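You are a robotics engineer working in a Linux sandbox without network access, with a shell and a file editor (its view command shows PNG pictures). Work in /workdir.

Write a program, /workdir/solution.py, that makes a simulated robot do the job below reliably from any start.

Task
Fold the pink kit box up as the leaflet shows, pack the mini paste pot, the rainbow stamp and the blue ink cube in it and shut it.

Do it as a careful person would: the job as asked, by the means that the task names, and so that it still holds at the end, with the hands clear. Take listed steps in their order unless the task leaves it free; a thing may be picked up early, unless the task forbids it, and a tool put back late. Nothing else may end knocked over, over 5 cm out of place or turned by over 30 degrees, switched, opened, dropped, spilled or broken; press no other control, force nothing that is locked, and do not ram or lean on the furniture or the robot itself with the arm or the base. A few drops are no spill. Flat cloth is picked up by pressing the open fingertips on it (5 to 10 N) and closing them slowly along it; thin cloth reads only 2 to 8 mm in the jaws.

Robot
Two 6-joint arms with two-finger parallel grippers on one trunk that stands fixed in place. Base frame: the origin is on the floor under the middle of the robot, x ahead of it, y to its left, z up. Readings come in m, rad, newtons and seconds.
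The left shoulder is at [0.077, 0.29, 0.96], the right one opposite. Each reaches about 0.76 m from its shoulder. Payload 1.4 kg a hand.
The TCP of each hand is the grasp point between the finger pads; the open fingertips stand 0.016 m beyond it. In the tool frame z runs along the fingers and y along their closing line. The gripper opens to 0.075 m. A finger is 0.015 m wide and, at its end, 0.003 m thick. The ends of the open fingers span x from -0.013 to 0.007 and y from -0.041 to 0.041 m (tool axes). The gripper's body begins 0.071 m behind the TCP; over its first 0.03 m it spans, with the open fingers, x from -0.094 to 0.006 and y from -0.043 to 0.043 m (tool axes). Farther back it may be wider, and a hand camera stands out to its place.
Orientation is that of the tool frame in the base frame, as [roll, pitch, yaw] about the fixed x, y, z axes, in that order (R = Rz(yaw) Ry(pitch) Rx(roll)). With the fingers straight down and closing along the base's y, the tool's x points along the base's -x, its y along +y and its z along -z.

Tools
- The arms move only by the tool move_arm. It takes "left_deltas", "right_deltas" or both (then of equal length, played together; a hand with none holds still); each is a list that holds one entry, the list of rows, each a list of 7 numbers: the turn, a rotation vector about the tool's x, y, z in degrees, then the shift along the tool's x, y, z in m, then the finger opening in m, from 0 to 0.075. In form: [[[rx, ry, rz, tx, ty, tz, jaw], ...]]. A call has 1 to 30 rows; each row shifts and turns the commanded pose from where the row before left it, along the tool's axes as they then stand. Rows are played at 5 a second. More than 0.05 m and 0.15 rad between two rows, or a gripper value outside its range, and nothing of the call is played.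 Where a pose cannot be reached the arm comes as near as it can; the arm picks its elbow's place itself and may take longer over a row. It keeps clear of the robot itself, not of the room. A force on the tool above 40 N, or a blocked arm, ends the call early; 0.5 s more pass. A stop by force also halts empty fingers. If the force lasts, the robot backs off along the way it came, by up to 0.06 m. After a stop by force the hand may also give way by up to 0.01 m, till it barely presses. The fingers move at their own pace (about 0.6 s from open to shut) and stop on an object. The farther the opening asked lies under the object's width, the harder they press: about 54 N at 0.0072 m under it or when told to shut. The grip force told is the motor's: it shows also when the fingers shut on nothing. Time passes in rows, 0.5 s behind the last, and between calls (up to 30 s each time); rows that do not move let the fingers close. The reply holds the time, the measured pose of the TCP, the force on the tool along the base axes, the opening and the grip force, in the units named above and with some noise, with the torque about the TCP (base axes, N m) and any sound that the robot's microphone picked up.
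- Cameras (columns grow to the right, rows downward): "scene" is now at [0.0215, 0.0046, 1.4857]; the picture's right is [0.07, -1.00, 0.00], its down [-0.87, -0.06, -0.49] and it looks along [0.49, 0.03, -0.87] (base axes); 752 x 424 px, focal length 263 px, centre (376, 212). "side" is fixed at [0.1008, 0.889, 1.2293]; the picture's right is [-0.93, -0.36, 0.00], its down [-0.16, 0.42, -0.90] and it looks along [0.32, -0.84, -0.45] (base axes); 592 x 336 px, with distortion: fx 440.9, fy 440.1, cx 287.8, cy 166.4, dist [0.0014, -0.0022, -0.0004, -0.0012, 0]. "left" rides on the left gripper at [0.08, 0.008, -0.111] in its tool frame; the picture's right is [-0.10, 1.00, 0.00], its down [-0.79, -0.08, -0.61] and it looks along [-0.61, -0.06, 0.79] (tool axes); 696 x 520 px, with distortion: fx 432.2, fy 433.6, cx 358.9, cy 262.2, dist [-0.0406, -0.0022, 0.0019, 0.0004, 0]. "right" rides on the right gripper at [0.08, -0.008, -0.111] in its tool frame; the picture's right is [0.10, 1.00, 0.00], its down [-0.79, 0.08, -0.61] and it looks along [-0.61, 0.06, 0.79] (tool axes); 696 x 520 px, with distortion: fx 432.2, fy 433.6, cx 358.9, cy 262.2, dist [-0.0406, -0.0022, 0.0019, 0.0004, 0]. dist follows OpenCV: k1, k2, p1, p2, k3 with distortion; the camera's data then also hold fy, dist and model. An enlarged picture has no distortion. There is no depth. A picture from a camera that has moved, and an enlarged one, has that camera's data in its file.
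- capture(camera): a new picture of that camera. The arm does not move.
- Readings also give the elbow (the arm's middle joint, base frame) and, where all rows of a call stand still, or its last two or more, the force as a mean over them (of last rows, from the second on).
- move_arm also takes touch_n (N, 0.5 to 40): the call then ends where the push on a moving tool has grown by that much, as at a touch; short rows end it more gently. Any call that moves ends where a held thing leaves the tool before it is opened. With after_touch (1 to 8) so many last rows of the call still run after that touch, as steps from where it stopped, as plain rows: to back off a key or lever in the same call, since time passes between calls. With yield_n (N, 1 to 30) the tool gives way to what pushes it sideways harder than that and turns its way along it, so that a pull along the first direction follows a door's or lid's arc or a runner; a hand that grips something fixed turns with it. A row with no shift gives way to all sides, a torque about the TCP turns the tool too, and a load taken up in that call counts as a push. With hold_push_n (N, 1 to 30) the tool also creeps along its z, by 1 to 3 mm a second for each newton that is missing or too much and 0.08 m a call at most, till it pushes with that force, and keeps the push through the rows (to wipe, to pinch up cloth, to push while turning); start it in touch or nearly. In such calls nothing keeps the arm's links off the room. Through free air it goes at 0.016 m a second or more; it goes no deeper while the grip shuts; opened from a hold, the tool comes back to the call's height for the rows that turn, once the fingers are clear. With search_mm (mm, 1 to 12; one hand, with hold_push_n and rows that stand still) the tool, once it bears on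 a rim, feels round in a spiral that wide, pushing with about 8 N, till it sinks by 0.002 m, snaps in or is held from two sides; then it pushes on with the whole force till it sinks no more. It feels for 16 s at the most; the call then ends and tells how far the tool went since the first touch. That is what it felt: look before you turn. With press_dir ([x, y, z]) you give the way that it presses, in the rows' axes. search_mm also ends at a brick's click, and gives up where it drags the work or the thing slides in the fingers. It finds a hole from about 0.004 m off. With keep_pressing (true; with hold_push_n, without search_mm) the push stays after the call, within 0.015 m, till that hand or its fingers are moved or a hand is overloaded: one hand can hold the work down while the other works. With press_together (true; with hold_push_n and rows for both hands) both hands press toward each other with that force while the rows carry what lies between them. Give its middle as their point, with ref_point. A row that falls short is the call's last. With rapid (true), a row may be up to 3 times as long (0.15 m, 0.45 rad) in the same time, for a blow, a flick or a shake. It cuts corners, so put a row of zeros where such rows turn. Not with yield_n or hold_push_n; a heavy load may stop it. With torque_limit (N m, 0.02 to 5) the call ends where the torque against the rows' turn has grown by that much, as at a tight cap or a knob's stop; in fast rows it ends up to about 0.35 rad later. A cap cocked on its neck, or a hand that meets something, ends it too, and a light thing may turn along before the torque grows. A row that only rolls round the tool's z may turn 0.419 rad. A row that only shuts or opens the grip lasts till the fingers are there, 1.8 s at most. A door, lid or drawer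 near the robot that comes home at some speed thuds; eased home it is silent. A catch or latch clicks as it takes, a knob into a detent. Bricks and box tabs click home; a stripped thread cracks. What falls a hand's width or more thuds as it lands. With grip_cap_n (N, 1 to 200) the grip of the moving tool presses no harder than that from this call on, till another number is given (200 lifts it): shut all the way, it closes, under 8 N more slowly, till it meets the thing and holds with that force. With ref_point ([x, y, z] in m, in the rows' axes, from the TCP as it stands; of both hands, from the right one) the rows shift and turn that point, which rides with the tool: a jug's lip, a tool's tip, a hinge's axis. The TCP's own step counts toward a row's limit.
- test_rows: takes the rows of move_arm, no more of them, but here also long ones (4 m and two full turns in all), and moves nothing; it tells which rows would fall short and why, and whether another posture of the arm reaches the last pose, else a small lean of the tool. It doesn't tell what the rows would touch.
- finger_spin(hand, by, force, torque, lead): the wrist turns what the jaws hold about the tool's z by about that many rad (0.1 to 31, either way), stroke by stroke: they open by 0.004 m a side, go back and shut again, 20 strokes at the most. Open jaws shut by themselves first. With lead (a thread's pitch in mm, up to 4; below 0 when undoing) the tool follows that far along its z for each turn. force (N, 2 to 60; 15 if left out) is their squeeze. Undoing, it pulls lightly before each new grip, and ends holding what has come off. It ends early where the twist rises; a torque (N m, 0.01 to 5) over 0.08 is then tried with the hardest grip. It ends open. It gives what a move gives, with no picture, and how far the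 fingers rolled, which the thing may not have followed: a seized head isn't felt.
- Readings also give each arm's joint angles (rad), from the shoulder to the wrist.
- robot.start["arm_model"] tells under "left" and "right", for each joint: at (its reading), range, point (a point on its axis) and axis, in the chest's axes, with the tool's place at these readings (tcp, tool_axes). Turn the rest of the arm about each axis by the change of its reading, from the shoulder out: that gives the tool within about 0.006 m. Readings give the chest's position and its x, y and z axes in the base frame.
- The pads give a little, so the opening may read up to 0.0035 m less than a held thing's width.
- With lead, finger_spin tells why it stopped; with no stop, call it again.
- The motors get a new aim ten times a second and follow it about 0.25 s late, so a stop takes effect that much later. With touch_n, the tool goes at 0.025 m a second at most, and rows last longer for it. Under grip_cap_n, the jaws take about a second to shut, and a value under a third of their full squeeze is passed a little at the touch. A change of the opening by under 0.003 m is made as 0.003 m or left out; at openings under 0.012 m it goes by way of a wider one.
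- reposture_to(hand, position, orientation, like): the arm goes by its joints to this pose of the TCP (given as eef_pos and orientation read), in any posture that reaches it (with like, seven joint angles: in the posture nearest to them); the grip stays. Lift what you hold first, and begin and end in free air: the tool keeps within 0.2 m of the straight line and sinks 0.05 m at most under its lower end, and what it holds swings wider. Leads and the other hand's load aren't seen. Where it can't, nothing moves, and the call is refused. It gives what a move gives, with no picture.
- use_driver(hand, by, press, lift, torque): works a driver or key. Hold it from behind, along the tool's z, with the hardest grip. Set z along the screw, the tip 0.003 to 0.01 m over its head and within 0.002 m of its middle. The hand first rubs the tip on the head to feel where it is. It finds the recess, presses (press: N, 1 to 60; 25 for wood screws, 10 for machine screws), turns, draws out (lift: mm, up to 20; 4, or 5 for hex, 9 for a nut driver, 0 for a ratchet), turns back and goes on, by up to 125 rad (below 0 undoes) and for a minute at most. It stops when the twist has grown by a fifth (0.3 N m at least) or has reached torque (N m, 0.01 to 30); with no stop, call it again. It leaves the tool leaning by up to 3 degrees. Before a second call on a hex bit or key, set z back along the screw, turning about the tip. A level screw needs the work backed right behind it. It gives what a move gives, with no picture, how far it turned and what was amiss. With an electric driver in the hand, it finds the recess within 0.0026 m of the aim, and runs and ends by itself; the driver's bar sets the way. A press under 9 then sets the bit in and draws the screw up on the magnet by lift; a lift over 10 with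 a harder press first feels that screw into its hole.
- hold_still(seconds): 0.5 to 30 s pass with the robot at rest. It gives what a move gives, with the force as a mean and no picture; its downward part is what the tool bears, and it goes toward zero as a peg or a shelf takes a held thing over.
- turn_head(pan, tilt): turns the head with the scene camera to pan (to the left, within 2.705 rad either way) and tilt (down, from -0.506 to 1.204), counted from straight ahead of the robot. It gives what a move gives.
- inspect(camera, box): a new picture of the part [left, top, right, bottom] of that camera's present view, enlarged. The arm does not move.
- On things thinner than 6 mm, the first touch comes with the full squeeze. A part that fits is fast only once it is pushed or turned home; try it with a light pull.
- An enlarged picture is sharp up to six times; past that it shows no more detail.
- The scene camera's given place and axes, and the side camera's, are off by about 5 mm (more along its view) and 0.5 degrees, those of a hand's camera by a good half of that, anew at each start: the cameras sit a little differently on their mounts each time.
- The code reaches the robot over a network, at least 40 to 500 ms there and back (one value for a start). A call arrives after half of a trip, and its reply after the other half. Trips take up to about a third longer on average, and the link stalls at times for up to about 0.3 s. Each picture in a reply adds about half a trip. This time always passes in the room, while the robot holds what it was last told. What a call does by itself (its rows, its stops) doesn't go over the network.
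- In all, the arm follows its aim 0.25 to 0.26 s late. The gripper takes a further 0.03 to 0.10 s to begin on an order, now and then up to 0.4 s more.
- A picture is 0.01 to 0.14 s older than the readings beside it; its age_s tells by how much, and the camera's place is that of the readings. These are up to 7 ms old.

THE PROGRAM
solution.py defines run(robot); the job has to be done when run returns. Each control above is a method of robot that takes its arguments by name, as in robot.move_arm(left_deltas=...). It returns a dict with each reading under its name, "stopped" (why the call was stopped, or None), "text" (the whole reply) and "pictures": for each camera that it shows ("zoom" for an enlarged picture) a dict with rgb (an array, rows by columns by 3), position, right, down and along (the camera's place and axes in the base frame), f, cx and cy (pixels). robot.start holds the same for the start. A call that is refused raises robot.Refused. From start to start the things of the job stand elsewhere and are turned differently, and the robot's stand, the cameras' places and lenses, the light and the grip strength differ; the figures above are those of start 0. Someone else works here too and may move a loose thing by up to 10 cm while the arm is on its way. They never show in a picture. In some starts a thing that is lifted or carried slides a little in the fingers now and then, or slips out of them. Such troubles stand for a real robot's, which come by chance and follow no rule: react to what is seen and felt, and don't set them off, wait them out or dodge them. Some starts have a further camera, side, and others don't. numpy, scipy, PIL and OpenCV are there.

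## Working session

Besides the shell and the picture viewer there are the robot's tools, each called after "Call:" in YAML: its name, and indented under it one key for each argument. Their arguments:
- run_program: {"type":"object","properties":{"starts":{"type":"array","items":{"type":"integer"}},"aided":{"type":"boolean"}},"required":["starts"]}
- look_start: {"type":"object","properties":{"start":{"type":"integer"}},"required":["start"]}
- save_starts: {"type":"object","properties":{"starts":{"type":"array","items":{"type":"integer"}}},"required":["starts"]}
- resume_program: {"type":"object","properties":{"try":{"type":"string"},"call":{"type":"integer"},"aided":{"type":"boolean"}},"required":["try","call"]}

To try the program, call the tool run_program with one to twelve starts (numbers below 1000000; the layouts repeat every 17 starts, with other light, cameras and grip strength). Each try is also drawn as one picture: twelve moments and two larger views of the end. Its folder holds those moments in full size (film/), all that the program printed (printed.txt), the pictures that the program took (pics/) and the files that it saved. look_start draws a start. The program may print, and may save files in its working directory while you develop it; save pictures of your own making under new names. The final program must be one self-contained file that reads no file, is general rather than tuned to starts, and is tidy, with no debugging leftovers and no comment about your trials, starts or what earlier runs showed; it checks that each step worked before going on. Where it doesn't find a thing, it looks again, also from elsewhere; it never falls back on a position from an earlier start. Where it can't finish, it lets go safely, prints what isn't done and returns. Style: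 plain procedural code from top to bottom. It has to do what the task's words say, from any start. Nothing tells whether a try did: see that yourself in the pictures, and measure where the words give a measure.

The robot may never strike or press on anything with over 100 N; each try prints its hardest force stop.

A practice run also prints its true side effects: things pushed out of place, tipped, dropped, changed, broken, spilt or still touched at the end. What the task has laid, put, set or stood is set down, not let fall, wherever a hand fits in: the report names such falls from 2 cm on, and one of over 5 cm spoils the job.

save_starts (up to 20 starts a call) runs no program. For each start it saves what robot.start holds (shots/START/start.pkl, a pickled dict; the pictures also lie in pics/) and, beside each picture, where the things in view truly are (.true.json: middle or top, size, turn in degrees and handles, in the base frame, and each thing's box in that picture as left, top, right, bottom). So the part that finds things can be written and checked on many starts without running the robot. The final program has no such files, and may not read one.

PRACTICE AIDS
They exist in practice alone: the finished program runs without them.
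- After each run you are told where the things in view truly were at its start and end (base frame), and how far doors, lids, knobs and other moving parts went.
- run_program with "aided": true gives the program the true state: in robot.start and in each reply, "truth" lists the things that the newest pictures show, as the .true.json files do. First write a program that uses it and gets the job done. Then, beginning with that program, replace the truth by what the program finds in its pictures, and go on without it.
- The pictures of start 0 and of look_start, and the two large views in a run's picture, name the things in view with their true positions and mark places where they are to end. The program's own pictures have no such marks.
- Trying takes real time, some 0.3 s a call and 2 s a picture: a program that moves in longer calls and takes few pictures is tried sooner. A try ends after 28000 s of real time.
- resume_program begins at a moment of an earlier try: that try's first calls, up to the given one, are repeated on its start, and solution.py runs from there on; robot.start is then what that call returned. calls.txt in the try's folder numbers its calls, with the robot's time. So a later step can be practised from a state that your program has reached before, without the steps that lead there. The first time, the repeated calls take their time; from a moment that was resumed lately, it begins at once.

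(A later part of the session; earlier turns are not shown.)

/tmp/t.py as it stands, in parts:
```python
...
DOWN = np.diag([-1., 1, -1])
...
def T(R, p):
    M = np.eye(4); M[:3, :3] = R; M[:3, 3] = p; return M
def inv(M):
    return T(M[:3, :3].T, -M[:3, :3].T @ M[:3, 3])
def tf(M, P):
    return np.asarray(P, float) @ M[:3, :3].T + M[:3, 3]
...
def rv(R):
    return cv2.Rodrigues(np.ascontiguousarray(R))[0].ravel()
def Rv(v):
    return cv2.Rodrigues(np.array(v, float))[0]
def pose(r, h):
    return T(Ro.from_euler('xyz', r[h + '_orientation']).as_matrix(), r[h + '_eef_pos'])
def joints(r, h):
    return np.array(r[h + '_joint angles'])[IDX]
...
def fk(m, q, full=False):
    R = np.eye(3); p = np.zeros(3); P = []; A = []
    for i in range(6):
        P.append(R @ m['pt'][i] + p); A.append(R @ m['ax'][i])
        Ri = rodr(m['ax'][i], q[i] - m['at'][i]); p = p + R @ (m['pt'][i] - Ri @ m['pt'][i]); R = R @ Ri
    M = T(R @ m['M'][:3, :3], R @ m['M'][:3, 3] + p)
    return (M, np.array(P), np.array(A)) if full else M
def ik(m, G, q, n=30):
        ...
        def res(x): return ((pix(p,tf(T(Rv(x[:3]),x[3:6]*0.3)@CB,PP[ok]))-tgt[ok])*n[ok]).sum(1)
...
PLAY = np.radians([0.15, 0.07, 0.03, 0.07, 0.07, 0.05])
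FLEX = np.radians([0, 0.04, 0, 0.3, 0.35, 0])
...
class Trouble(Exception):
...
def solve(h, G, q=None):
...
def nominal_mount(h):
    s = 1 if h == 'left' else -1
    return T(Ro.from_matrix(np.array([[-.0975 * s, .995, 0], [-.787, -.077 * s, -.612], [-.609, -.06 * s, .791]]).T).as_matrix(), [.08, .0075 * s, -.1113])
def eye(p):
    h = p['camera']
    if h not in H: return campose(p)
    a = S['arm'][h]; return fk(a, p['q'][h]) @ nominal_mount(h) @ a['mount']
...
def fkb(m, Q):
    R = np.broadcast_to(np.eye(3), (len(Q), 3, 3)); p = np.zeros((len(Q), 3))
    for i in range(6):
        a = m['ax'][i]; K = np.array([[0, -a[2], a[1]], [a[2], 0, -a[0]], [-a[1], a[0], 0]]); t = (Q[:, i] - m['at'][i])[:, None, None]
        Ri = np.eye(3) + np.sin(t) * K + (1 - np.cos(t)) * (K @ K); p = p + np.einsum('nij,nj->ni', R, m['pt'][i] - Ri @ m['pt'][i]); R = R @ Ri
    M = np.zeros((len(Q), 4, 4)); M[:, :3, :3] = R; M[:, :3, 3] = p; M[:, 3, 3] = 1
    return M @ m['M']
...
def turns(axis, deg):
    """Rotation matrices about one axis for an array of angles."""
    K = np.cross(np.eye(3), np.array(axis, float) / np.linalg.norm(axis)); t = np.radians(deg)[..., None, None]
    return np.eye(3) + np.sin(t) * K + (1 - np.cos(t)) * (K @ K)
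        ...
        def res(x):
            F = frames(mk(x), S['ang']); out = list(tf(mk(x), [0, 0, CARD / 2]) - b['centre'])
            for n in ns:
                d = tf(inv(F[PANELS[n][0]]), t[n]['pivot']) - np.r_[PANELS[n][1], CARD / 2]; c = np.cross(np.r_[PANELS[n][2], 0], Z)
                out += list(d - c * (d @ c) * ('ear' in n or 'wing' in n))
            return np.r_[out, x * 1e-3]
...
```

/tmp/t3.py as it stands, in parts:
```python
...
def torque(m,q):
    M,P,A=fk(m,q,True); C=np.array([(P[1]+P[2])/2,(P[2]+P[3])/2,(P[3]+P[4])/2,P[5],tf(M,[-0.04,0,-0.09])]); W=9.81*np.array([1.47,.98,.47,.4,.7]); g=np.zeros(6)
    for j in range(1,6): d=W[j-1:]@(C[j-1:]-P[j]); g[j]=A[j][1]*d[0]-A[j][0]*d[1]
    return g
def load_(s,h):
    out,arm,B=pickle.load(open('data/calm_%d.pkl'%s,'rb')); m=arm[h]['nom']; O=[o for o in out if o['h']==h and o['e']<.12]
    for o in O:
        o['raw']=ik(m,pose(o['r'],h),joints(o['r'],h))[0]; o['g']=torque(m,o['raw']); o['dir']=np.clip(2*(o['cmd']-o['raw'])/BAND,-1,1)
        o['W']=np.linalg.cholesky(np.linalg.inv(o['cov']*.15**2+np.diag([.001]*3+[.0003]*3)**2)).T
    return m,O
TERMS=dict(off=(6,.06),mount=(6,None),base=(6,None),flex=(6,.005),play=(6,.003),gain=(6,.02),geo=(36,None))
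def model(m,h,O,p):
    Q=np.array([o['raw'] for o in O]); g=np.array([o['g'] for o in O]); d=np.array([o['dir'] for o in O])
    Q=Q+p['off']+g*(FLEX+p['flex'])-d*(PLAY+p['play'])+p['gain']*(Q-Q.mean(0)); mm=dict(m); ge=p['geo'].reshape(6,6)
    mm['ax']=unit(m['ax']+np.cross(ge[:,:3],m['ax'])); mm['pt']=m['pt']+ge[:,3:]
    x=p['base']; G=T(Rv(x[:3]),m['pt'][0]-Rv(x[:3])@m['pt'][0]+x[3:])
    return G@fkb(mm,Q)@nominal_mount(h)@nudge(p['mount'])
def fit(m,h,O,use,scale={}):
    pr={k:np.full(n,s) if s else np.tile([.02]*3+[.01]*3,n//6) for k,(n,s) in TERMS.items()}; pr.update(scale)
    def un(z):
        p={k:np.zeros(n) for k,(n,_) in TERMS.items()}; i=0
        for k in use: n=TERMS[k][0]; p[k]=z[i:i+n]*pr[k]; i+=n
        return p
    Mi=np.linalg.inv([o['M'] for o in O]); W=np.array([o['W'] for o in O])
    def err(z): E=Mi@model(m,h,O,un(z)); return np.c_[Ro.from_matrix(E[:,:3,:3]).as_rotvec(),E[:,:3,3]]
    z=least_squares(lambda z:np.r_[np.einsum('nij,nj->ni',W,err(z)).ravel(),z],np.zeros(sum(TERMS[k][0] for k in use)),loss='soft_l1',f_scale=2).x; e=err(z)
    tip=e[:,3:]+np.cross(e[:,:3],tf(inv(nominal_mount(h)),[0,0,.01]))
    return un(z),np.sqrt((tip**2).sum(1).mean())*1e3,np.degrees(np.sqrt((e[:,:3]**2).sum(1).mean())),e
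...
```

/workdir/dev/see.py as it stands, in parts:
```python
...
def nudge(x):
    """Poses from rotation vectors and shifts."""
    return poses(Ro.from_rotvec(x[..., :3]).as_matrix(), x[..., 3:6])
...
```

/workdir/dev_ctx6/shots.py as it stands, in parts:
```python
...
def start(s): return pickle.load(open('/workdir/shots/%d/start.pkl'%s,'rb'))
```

```bash
cd /workdir && cat > /tmp/t4.py <<'E'
__name__='x'; exec(open('/tmp/t3.py').read())
for s,h in ((10,'right'),(6,'right'),(1,'right'),(6,'left')):
    m,O=load_(s,h); p,a,b,e=fit(m,h,O,['off','mount','base']); print(s,h,m['pt'][0],m['pt'][1],(p['base'][3:]*1e3).round())
    G=model(m,h,O,p)@inv(nominal_mount(h)@nudge(p['mount']))
    for i in np.argsort([-o['raw'][1] for o in O])[:7]:
        o=O[i]; Gt=o['M']@inv(nominal_mount(h)@nudge(p['mount'])); Gr=pose(o['r'],h); M,P,A=fk(m,o['raw'],True)
        print('%2d'%i,np.degrees(o['raw']).round().astype(int),'res',((Gt-G[i])[:3,3]*1e3).round().astype(int),np.degrees(rv(Gt[:3,:3]@G[i,:3,:3].T)).round(1),'chest',np.round(o['r']['chest position'],3),'elb',((o['r'][h+'_elbow']-P[2])*1e3).round(), 'cmd',np.degrees(o['cmd']-o['raw']).round(1)[:4])
E
OMP_NUM_THREADS=1 python3 /tmp/t4.py
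```

```text
10 right [ 0.06   -0.3     0.9191] [ 0.0782 -0.3083  0.96  ] [-26.   1.  -3.]
 3 [43 70 37 73 45 36] res [17 -2 -3] [-0.2  0.4 -0.4] chest [-0.    0.    0.96] elb [0. 0. 0.] cmd [-0.2 -0.   1.9 -1.4]
10 [29 67 53 63 36 33] res [12 -2 -3] [-0.1  0.3 -0.4] chest [-0.    0.    0.96] elb [ 0. -0.  0.] cmd [-0.3  0.3  0.5 -1.4]
 2 [ 67  66  25  83  94 -48] res [14 -2 -2] [-0.3  0.5 -0.3] chest [-0.    0.    0.96] elb [ 0.  1. -1.] cmd [-0.2  0.3  0.4 -0.1]
 5 [ 51  63  32  80  76 105] res [18 -3 -3] [-0.   0.5 -0.3] chest [-0.    0.    0.96] elb [-0.  1. -0.] cmd [ 0.2 -0.5  0.4  0. ]
27 [ 53  55  48  74  83 -64] res [ 3 -1 -2] [-0.1  0.2 -0.1] chest [-0.    0.    0.96] elb [-0.  1.  0.] cmd [-0.2  1.4 -1.7  0.9]
20 [69 53 39 79 97 11] res [0 0 0] [-0.  -0.   0.1] chest [-0.    0.    0.96] elb [0. 0. 0.] cmd [-0.3 -0.3  0.4 -0.3]
19 [ 73  49  83  35 136 -23] res [0 0 2] [-0.1  0.3  0.1] chest [-0.    0.    0.96] elb [ 0. -0.  0.] cmd [ 0.3  0.6  1.2 -0.8]
6 right [ 0.0601 -0.3     0.9191] [ 0.0779 -0.2909  0.96  ] [16.  2. -4.]
 6 [ 38  74  23  68  74 106] res [-15  -2  -3] [-0.   0.8  0.1] chest [ 0.   -0.    0.96] elb [ 0. -1.  1.] cmd [-0.5  2.  -3.5  2. ]
14 [ 63  67  45  45 122 -92] res [ 0 -3  2] [ 0.3 -0.3  0.5] chest [ 0.   -0.    0.96] elb [-0. -0.  1.] cmd [-0.3  0.7  0.2 -0.2]
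 2 [ 43  58  40  76  89 -44] res [-5  0  0] [-0.   0.2  0.1] chest [ 0.   -0.    0.96] elb [ 0.  0. -1.] cmd [-0.4  2.3 -3.7  2.4]
22 [37 55 40 73 81 98] res [-5  0  0] [-0.   0.5  0.1] chest [ 0.   -0.    0.96] elb [-1.  0.  0.] cmd [-0.6  1.  -0.4  0.1]
21 [ 63  52  48  76 118  63] res [ 0  1 -1] [ 0.2 -0.1  0.1] chest [ 0.   -0.    0.96] elb [ 0.  0. -1.] cmd [ 0.2 -1.2  0.7 -0.7]
23 [ 51  51  69  49 117 110] res [0 0 0] [0.2 0.1 0.1] chest [ 0.   -0.    0.96] elb [ 0.  1. -1.] cmd [ 0.1 -1.1 -0.1 -0. ]
13 [ 63  51  70  15 110 -93] res [1 0 1] [0.1 0.  0.1] chest [ 0.   -0.    0.96] elb [-1.  1.  0.] cmd [ 0.4 -0.2  0.9 -0.8]
1 right [ 0.06   -0.3001  0.9192] [ 0.0787 -0.293   0.9601] [-18.  -0.  -1.]
 7 [ 63  70  23  79  96 114] res [10 -3 -4] [-0.1  0.4 -0.2] chest [ 0.   -0.    0.96] elb [-0. -0.  1.] cmd [-0.2  0.2  0.5  0.2]
19 [22 63 51 82 47 75] res [ 6 -1 -4] [ 0.3  0.4 -0.1] chest [ 0.   -0.    0.96] elb [0. 0. 0.] cmd [-0.3  0.9 -0.7  0.7]
 1 [ 58  63  34  73  98 -70] res [ 5 -1 -2] [ 0.   0.4 -0. ] chest [ 0.   -0.    0.96] elb [-0. -0.  0.] cmd [ 0.1 -0.1  1.6 -0.7]
20 [35 56 68 37 44 72] res [ 0  1 -1] [0.  0.1 0.2] chest [ 0.   -0.    0.96] elb [-0. -0. -0.] cmd [ 0.1 -1.1  0.4 -0.4]
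27 [  72   51   63   69  127 -110] res [-1  0  0] [-0.1 -0.1  0.2] chest [ 0.   -0.    0.96] elb [-0. -0. -0.] cmd [-0.5  0.6 -0.2  0.2]
 4 [25 49 81 48 43 95] res [-1  0  0] [0.2 0.2 0.1] chest [ 0.   -0.    0.96] elb [ 0.  0. -0.] cmd [-0.3  0.6 -0.2  0.1]
 0 [53 47 69 44 84 46] res [0 0 0] [ 0.  -0.1 -0.1] chest [ 0.   -0.    0.96] elb [-0. -0.  0.] cmd [ 0.1  0.4  0.1 -0.9]
6 left [0.0601 0.3    0.9191] [0.0774 0.29   0.96  ] [18.  3. -6.]
28 [ 46  62  45  77 117 -14] res [0 0 0] [ 0.   0.3 -0.1] chest [ 0.   -0.    0.96] elb [-0. -0. -1.] cmd [ 0.3 -0.2  0.5 -0.5]
27 [-24  58  75  80  40  16] res [1 0 2] [ 0.2  0.1 -0.1] chest [ 0.   -0.    0.96] elb [ 0. -0.  1.] cmd [-0.2  0.7  0.1 -0.3]
24 [-1 57 49 81 92 87] res [-5 -2 -1] [-0.4  0.3  0. ] chest [ 0.   -0.    0.96] elb [-0. -0.  1.] cmd [ 0.4  1.6 -1.6  0.7]
 4 [27 55 48 75 89 43] res [-4  1  0] [0.1 0.1 0.1] chest [ 0.   -0.    0.96] elb [-0. -1. -0.] cmd [-0.4  1.3 -1.4  0.9]
 8 [ 19  50  63  69  77 -75] res [ 0 -1  1] [ 0.  -0.1 -0.3] chest [ 0.   -0.    0.96] elb [ 0. -0. -0.] cmd [ 0.3  1.1 -0.9  0.4]
 7 [  5  50  64  68  55 112] res [1 2 0] [-0.  -0.   0.1] chest [ 0.   -0.    0.96] elb [-0.  0. -0.] cmd [-0.2  1.2 -1.1  0.8]
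 2 [ 55  46  79  61 131 -70] res [ 1 -1  0] [-0.2 -0.3  0. ] chest [ 0.   -0.    0.96] elb [-0.  0. -0.] cmd [ 0.4  0.3  0.5 -0.3]
```

```bash
cd /workdir && cat > /tmp/t5.py <<'E'
__name__='x'; exec(open('/tmp/t3.py').read())
TERMS['lim']=(1,1.)
def model(m,h,O,p):
    Q=np.array([o['raw'] for o in O]); g=np.array([o['g'] for o in O]); d=np.array([o['dir'] for o in O]); x=p['base']
    if 'J' not in O[0]:
        for o in O: M,P,A=fk(m,o['raw'],True); o['J']=np.c_[np.cross(A,M[:3,3]-P),A].T; o['p']=M[:3,3]
    J=np.array([o['J'] for o in O]); P=np.array([o['p'] for o in O])
    rot_=MODE[0]; tw=np.c_[x[3:]+rot_*np.cross(x[:3],P-m['pt'][0]),rot_*np.tile(x[:3],(len(O),1))]
    dq=np.linalg.solve(J,tw[...,None])[...,0]; L=np.exp(p['lim'][0])*.15
    n=np.linalg.norm(dq+MODE[2]*p['off'],MODE[1],axis=1); dq=dq*np.minimum(1,L/n)[:,None]
    Q=Q+p['off']+g*(FLEX+p['flex'])-d*(PLAY+p['play'])+dq
    G=np.eye(4) if rot_ else T(Rv(x[:3]),m['pt'][0]-Rv(x[:3])@m['pt'][0])
    return G@fkb(m,Q)@nominal_mount(h)@nudge(p['mount'])
for s,h in ((10,'right'),(6,'right'),(1,'right'),(6,'left'),(10,'left')):
    m,O=load_(s,h); out=[]
    for MODE in ((0,2,0),(0,np.inf,0),(1,2,0),(1,np.inf,0),(0,np.inf,1)):
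        p,a,b,e=fit(m,h,O,['off','mount','base','lim']); out.append('%.1f/%.2f L%.1f'%(a,b,np.degrees(np.exp(p['lim'][0])*.15)))
    print(s,h,out)
E
OMP_NUM_THREADS=1 python3 /tmp/t5.py 2>&1 | grep -v Warn
```

```text
  n=np.linalg.norm(dq+MODE[2]*p['off'],MODE[1],axis=1); dq=dq*np.minimum(1,L/n)[:,None]
10 right ['2.0/0.35 L11.6', '1.9/0.35 L8.9', '1.5/0.25 L12.1', '1.5/0.25 L9.0', '2.3/0.35 L10.6']
6 right ['1.5/0.31 L10.9', '1.5/0.31 L8.9', '1.3/0.25 L10.1', '1.3/0.25 L8.4', '1.5/0.31 L8.5']
1 right ['1.6/0.27 L10.4', '1.6/0.27 L8.2', '1.3/0.24 L10.8', '1.3/0.24 L8.2', '1.6/0.27 L7.9']
6 left ['1.4/0.28 L13.3', '1.3/0.28 L9.5', '1.3/0.26 L12.1', '1.2/0.26 L9.1', '1.3/0.28 L8.5']
10 left ['1.6/0.33 L8.6', '1.6/0.33 L8.6', '1.6/0.33 L8.6', '1.6/0.33 L8.6', '1.6/0.33 L8.6']
```

```bash
cd /workdir && cat > /tmp/t5.py <<'E'
__name__='x'; exec(open('/tmp/t3.py').read())
TERMS['lim']=(1,.3)
def jacs(m,Q):
    R=np.broadcast_to(np.eye(3),(len(Q),3,3)); p=np.zeros((len(Q),3)); P=[];A=[]
    for i in range(6):
        P.append(R@m['pt'][i]+p); A.append(R@m['ax'][i]); Ri=turns(m['ax'][i],np.degrees(Q[:,i]-m['at'][i])); p=p+np.einsum('nij,nj->ni',R,m['pt'][i]-Ri@m['pt'][i]); R=R@Ri
    t=R@m['M'][:3,3]+p; P=np.stack(P,1); A=np.stack(A,1)
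    return np.swapaxes(np.concatenate([np.cross(A,m['pt'][0]-P),A],-1),1,2)
def model(m,h,O,p):
    Q=np.array([o['raw'] for o in O]); g=np.array([o['g'] for o in O]); d=np.array([o['dir'] for o in O]); x=p['base']; tw=np.r_[x[3:],x[:3]]; L=np.exp(p['lim'][0])*.15
    def D(q):
        dq=np.linalg.solve(jacs(m,q),np.tile(tw,(len(q),1))[...,None])[...,0]; return dq*np.minimum(1,L/np.abs(dq).max(1))[:,None]
    if MODE=='read': dq=D(Q)
    if MODE=='off': dq=D(Q+p['off'])
    if MODE=='true': dq=D(Q+p['off']+D(Q+p['off']+D(Q+p['off'])))
    if MODE=='tr2': dq=D(Q+D(Q+D(Q)))
    if MODE=='mid': dq=D(Q+p['off']+D(Q+p['off'])/2)
    Q=Q+p['off']+g*(FLEX+p['flex'])-d*(PLAY+p['play'])+dq
    return fkb(m,Q)@nominal_mount(h)@nudge(p['mount'])
def chi(O,e): return np.sqrt((np.einsum('nij,nj->ni',np.array([o['W'] for o in O]),e)**2).mean())
if 'lib' not in sys.argv:
  for s,h in ((10,'right'),(6,'right'),(1,'right'),(6,'left'),(10,'left'),(1,'left')):
    m,O=load_(s,h); out=[]
    for MODE in ('read','off','true','tr2','mid'):
        p,a,b,e=fit(m,h,O,['off','mount','base','lim']); out.append('%.1f/%.2f c%.2f L%.1f'%(a,b,chi(O,e),np.degrees(np.exp(p['lim'][0])*.15)))
    print(s,h,*out,sep=' | ')
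E
OMP_NUM_THREADS=1 python3 /tmp/t5.py 2>&1 | grep -v Warn
```

```text
  dq=np.linalg.solve(jacs(m,q),np.tile(tw,(len(q),1))[...,None])[...,0]; return dq*np.minimum(1,L/np.abs(dq).max(1))[:,None]
10 | right | 1.5/0.25 c1.89 L9.0 | 1.8/0.27 c2.22 L9.1 | 1.7/0.28 c2.12 L9.0 | 1.6/0.27 c2.02 L8.5 | 1.6/0.27 c2.08 L9.3
6 | right | 1.3/0.25 c1.77 L8.4 | 1.4/0.26 c1.90 L8.2 | 1.4/0.25 c1.88 L9.1 | 1.4/0.25 c1.82 L9.1 | 1.3/0.26 c1.85 L8.7
1 | right | 1.3/0.24 c1.84 L8.2 | 1.5/0.25 c2.03 L8.4 | 1.4/0.23 c1.86 L7.6 | 1.4/0.23 c1.79 L7.3 | 1.4/0.23 c1.86 L8.1
6 | left | 1.2/0.26 c2.09 L9.1 | 1.3/0.26 c2.24 L8.9 | 1.3/0.25 c2.09 L9.2 | 1.4/0.27 c2.24 L9.7 | 1.2/0.25 c2.01 L9.3
10 | left | 1.6/0.33 c2.32 L8.6 | 1.6/0.32 c2.29 L8.6 | 1.6/0.32 c2.28 L8.6 | 1.6/0.33 c2.31 L8.6 | 1.6/0.32 c2.28 L8.6
1 | left | 1.5/0.34 c2.35 L8.6 | 1.5/0.34 c2.35 L8.6 | 1.5/0.34 c2.35 L8.6 | 1.5/0.34 c2.35 L8.6 | 1.5/0.34 c2.35 L8.6
```

```bash
cd /workdir && cat > /tmp/t6.py <<'E'
import sys; sys.argv.append('lib'); exec(open('/tmp/t5.py').read()); MODE='read'
TERMS['lim']=(1,.01); TERMS['sin']=(12,.005); TERMS['sin2']=(12,.005); TERMS['sg']=(6,.003); TERMS['mv']=(6,.003); old=model
def model(m,h,O,p):
    raw=[o['raw'] for o in O]; Q=np.array(raw); mv=np.clip(np.diff(np.vstack([Q[:1],Q]),axis=0)/.02,-1,1)
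    extra=p['sin'][:6]*np.sin(Q)+p['sin'][6:]*np.cos(Q)+p['sin2'][:6]*np.sin(2*Q)+p['sin2'][6:]*np.cos(2*Q)+p['sg']*np.tanh(np.array([o['g'] for o in O])/.08)+p['mv']*mv
    return old(m,h,O,{**p,'off':p['off']+extra})
for s,h in ((10,'right'),(6,'right'),(1,'right'),(6,'left'),(10,'left'),(1,'left')):
    m,O=load_(s,h); out=[]
    for u in ([],['flex'],['play'],['sg'],['mv'],['sin'],['sin2'],['flex','play','sg','mv']):
        p,a,b,e=fit(m,h,O,['off','mount','base']+u); out.append('%s %.2f'%(''.join(u),chi(O,e)))
    print(s,h,*out,'%.1f/%.2f'%(a,b),sep=' | '); print('    flex',np.degrees(p['flex']+FLEX).round(2),'play',np.degrees(p['play']+PLAY).round(2),'sg',np.degrees(p['sg']).round(2),'mv',np.degrees(p['mv']).round(2))
    p,a,b,e=fit(m,h,O,['off','mount','base']); print('    off',np.degrees(p['off']).round(1),'base',np.degrees(p['base'][:3]).round(1),(p['base'][3:]*1e3).round(1),'mount',np.degrees(p['mount'][:3]).round(1),(p['mount'][3:]*1e3).round(1))
E
OMP_NUM_THREADS=1 python3 /tmp/t6.py 2>&1 | grep -v 'Warn\|dq='
```

```text
10 | right |  1.90 | flex 1.83 | play 1.83 | sg 1.83 | mv 1.84 | sin 1.73 | sin2 1.76 | flexplaysgmv 1.72 | 1.4/0.24
    flex [-0.    0.03  0.04  0.15  0.62  0.05] play [0.11 0.03 0.04 0.03 0.1  0.01] sg [-0.    0.    0.    0.13  0.01  0.25] mv [-0.02 -0.01  0.01 -0.02  0.02 -0.05]
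    off [-0.7  0.1  0.5 -6.7 -0.3 -2.3] base [-0.1 -1.1  0.8] [-24.9   1.2   0.2] mount [ 0.1  0.1 -0.3] [ 1.1  1.4 -4.9]
6 | right |  1.77 | flex 1.71 | play 1.71 | sg 1.67 | mv 1.71 | sin 1.63 | sin2 1.62 | flexplaysgmv 1.62 | 1.2/0.23
    flex [-0.    0.05  0.06  0.32  0.27  0.02] play [0.15 0.07 0.02 0.02 0.01 0.04] sg [-0.    0.    0.   -0.06  0.13  0.07] mv [-0.01 -0.02  0.03 -0.01 -0.06  0.  ]
    off [-0.5  0.1  0.6  3.7 -1.2 -0.6] base [-0.  -1.  -0.2] [17.2  3.2 -3.4] mount [-0.1 -0.  -0.1] [-1.3  2.2  0.9]
1 | right |  1.84 | flex 1.79 | play 1.79 | sg 1.78 | mv 1.80 | sin 1.74 | sin2 1.73 | flexplaysgmv 1.62 | 1.2/0.20
    flex [-0.    0.04  0.05  0.2   0.41  0.03] play [ 0.06  0.08  0.05  0.04  0.23 -0.01] sg [-0.    0.   -0.    0.18  0.06  0.14] mv [-0.07  0.02  0.02  0.    0.18 -0.07]
    off [-0.5  1.1 -0.3 -4.1 -0.3  2.2] base [-0.4 -1.6  0.4] [-17.7  -0.4   0.1] mount [ 0.1 -0.3  0.1] [-1.3  3.9  1.7]
6 | left |  2.11 | flex 2.01 | play 2.05 | sg 2.00 | mv 2.04 | sin 1.98 | sin2 2.01 | flexplaysgmv 1.86 | 1.1/0.23
    flex [0.   0.05 0.01 0.35 0.39 0.04] play [ 0.06  0.03 -0.04 -0.03  0.09  0.03] sg [0.   0.   0.   0.1  0.06 0.18] mv [-0.07 -0.06 -0.09 -0.12 -0.03  0.01]
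    off [-0.7  0.1  0.5  3.9 -2.7  1.7] base [ 0.5 -1.   0.2] [18.8  2.4 -5. ] mount [ 0.2 -0.2 -0.4] [0.3 0.9 0.6]
10 | left |  2.32 | flex 2.14 | play 2.19 | sg 2.11 | mv 1.95 | sin 2.05 | sin2 2.03 | flexplaysgmv 1.63 | 1.3/0.25
    flex [-0.    0.04  0.02  0.17  0.42  0.01] play [ 0.03  0.04  0.02 -0.01  0.   -0.01] sg [ 0.   -0.06  0.    0.18  0.05  0.05] mv [-0.14 -0.11 -0.09 -0.09 -0.09 -0.06]
    off [-0.3 -0.1  0.3 -0.6 -2.2  5.9] base [ 0.1 -0.4  0. ] [ 0.7  7.2 -1.1] mount [ 0.2  0.  -0.6] [-1.   0.5 -2. ]
1 | left |  2.35 | flex 2.14 | play 2.30 | sg 2.10 | mv 2.31 | sin 2.13 | sin2 2.11 | flexplaysgmv 1.95 | 1.3/0.29
    flex [0.   0.06 0.02 0.37 0.44 0.01] play [ 0.04 -0.02 -0.02  0.03  0.08 -0.02] sg [-0.    0.03  0.    0.11  0.15  0.03] mv [-0.08 -0.08 -0.01 -0.02  0.01 -0.07]
    off [-0.2  0.2  0.7 -0.1 -0.5 -2. ] base [ 0. -1.  0.] [ 3.  -0.9 -1.9] mount [-0.  -0.2  0.1] [ 2.4 -0.7  3.2]
```

```bash
cd /workdir
cat > /tmp/t6.py <<'E'
import sys; sys.argv.append('lib'); exec(open('/tmp/t5.py').read()); MODE='read'
for s,h in ((10,'right'),(6,'right'),(1,'right'),(6,'left'),(10,'left'),(1,'left')):
    m,O=load_(s,h); p,a,b,e=fit(m,h,O,['off','mount','base'],dict(mount=np.array([.005]*3+[.003]*3))); st=shots.start(s); out=[]
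    for G in (pose(st,h),T(DOWN,[.3,m['pt'][0][1],.9]),T(DOWN,[.4,m['pt'][0][1],.85]),T(DOWN,[.35,m['pt'][0][1]*.5,.8])):
        q=ik(m,G,joints(st,h))[0]; o=dict(raw=q,g=torque(m,q),dir=0*q); Gt=model(m,h,[o],p)[0]@inv(nominal_mount(h)@nudge(p['mount'])); out.append(((Gt-G)[:3,3]*1e3).round())
    pr=dict(off=np.radians([.6,.6,.6,4,2.5,3]),mount=np.array([.005]*3+[.003]*3),base=np.array([.007,.017,.007,.015,.006,.004])); res=[]
    for k in (8,12):
        sub=O[:8]+O[9::6][:k-8]; p=fit(m,h,sub,['off','mount','base'],pr)[0]; G=model(m,h,O,p); Mi=np.linalg.inv([o['M'] for o in O]); E=Mi@G; tip=tf(inv(nominal_mount(h)),[0,0,.01]); d=np.linalg.norm(E[:,:3,:3]@tip+E[:,:3,3]-tip,axis=1)[8:]*1e3; res.append('%.1f max %.1f'%(np.sqrt((d**2).mean()),d.max()))
    print(s,h,*out,res)
E
OMP_NUM_THREADS=1 python3 /tmp/t6.py 2>&1 | grep -v 'Warn\|dq='
```

```text
10 right [ -2. -10.  -2.] [ 0.  1. -3.] [-0.  1. -2.] [-3. 10. -2.] ['2.1 max 4.1', '1.8 max 3.3']
6 right [ 0. -5. -0.] [-2.  3.  0.] [-2.  2.  1.] [ 0. -6.  1.] ['1.5 max 3.3', '1.4 max 3.5']
1 right [-2.  9. -2.] [ 1.  2. -0.] [ 0.  2. -0.] [-1.  7. -2.] ['2.0 max 3.6', '1.7 max 3.4']
6 left [ 0.  6. -3.] [-0. -3. -1.] [-1. -1. -1.] [ 0.  8. -2.] ['1.5 max 3.8', '1.4 max 3.2']
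10 left [ 1. -3. -1.] [ 2. -3. -1.] [ 1. -2. -2.] [-0. -1. -1.] ['2.1 max 3.9', '2.0 max 3.6']
1 left [ 0.  2. -2.] [-1.  0. -2.] [-0.  0. -1.] [-0.  3. -1.] ['1.8 max 4.1', '1.6 max 3.4']
```

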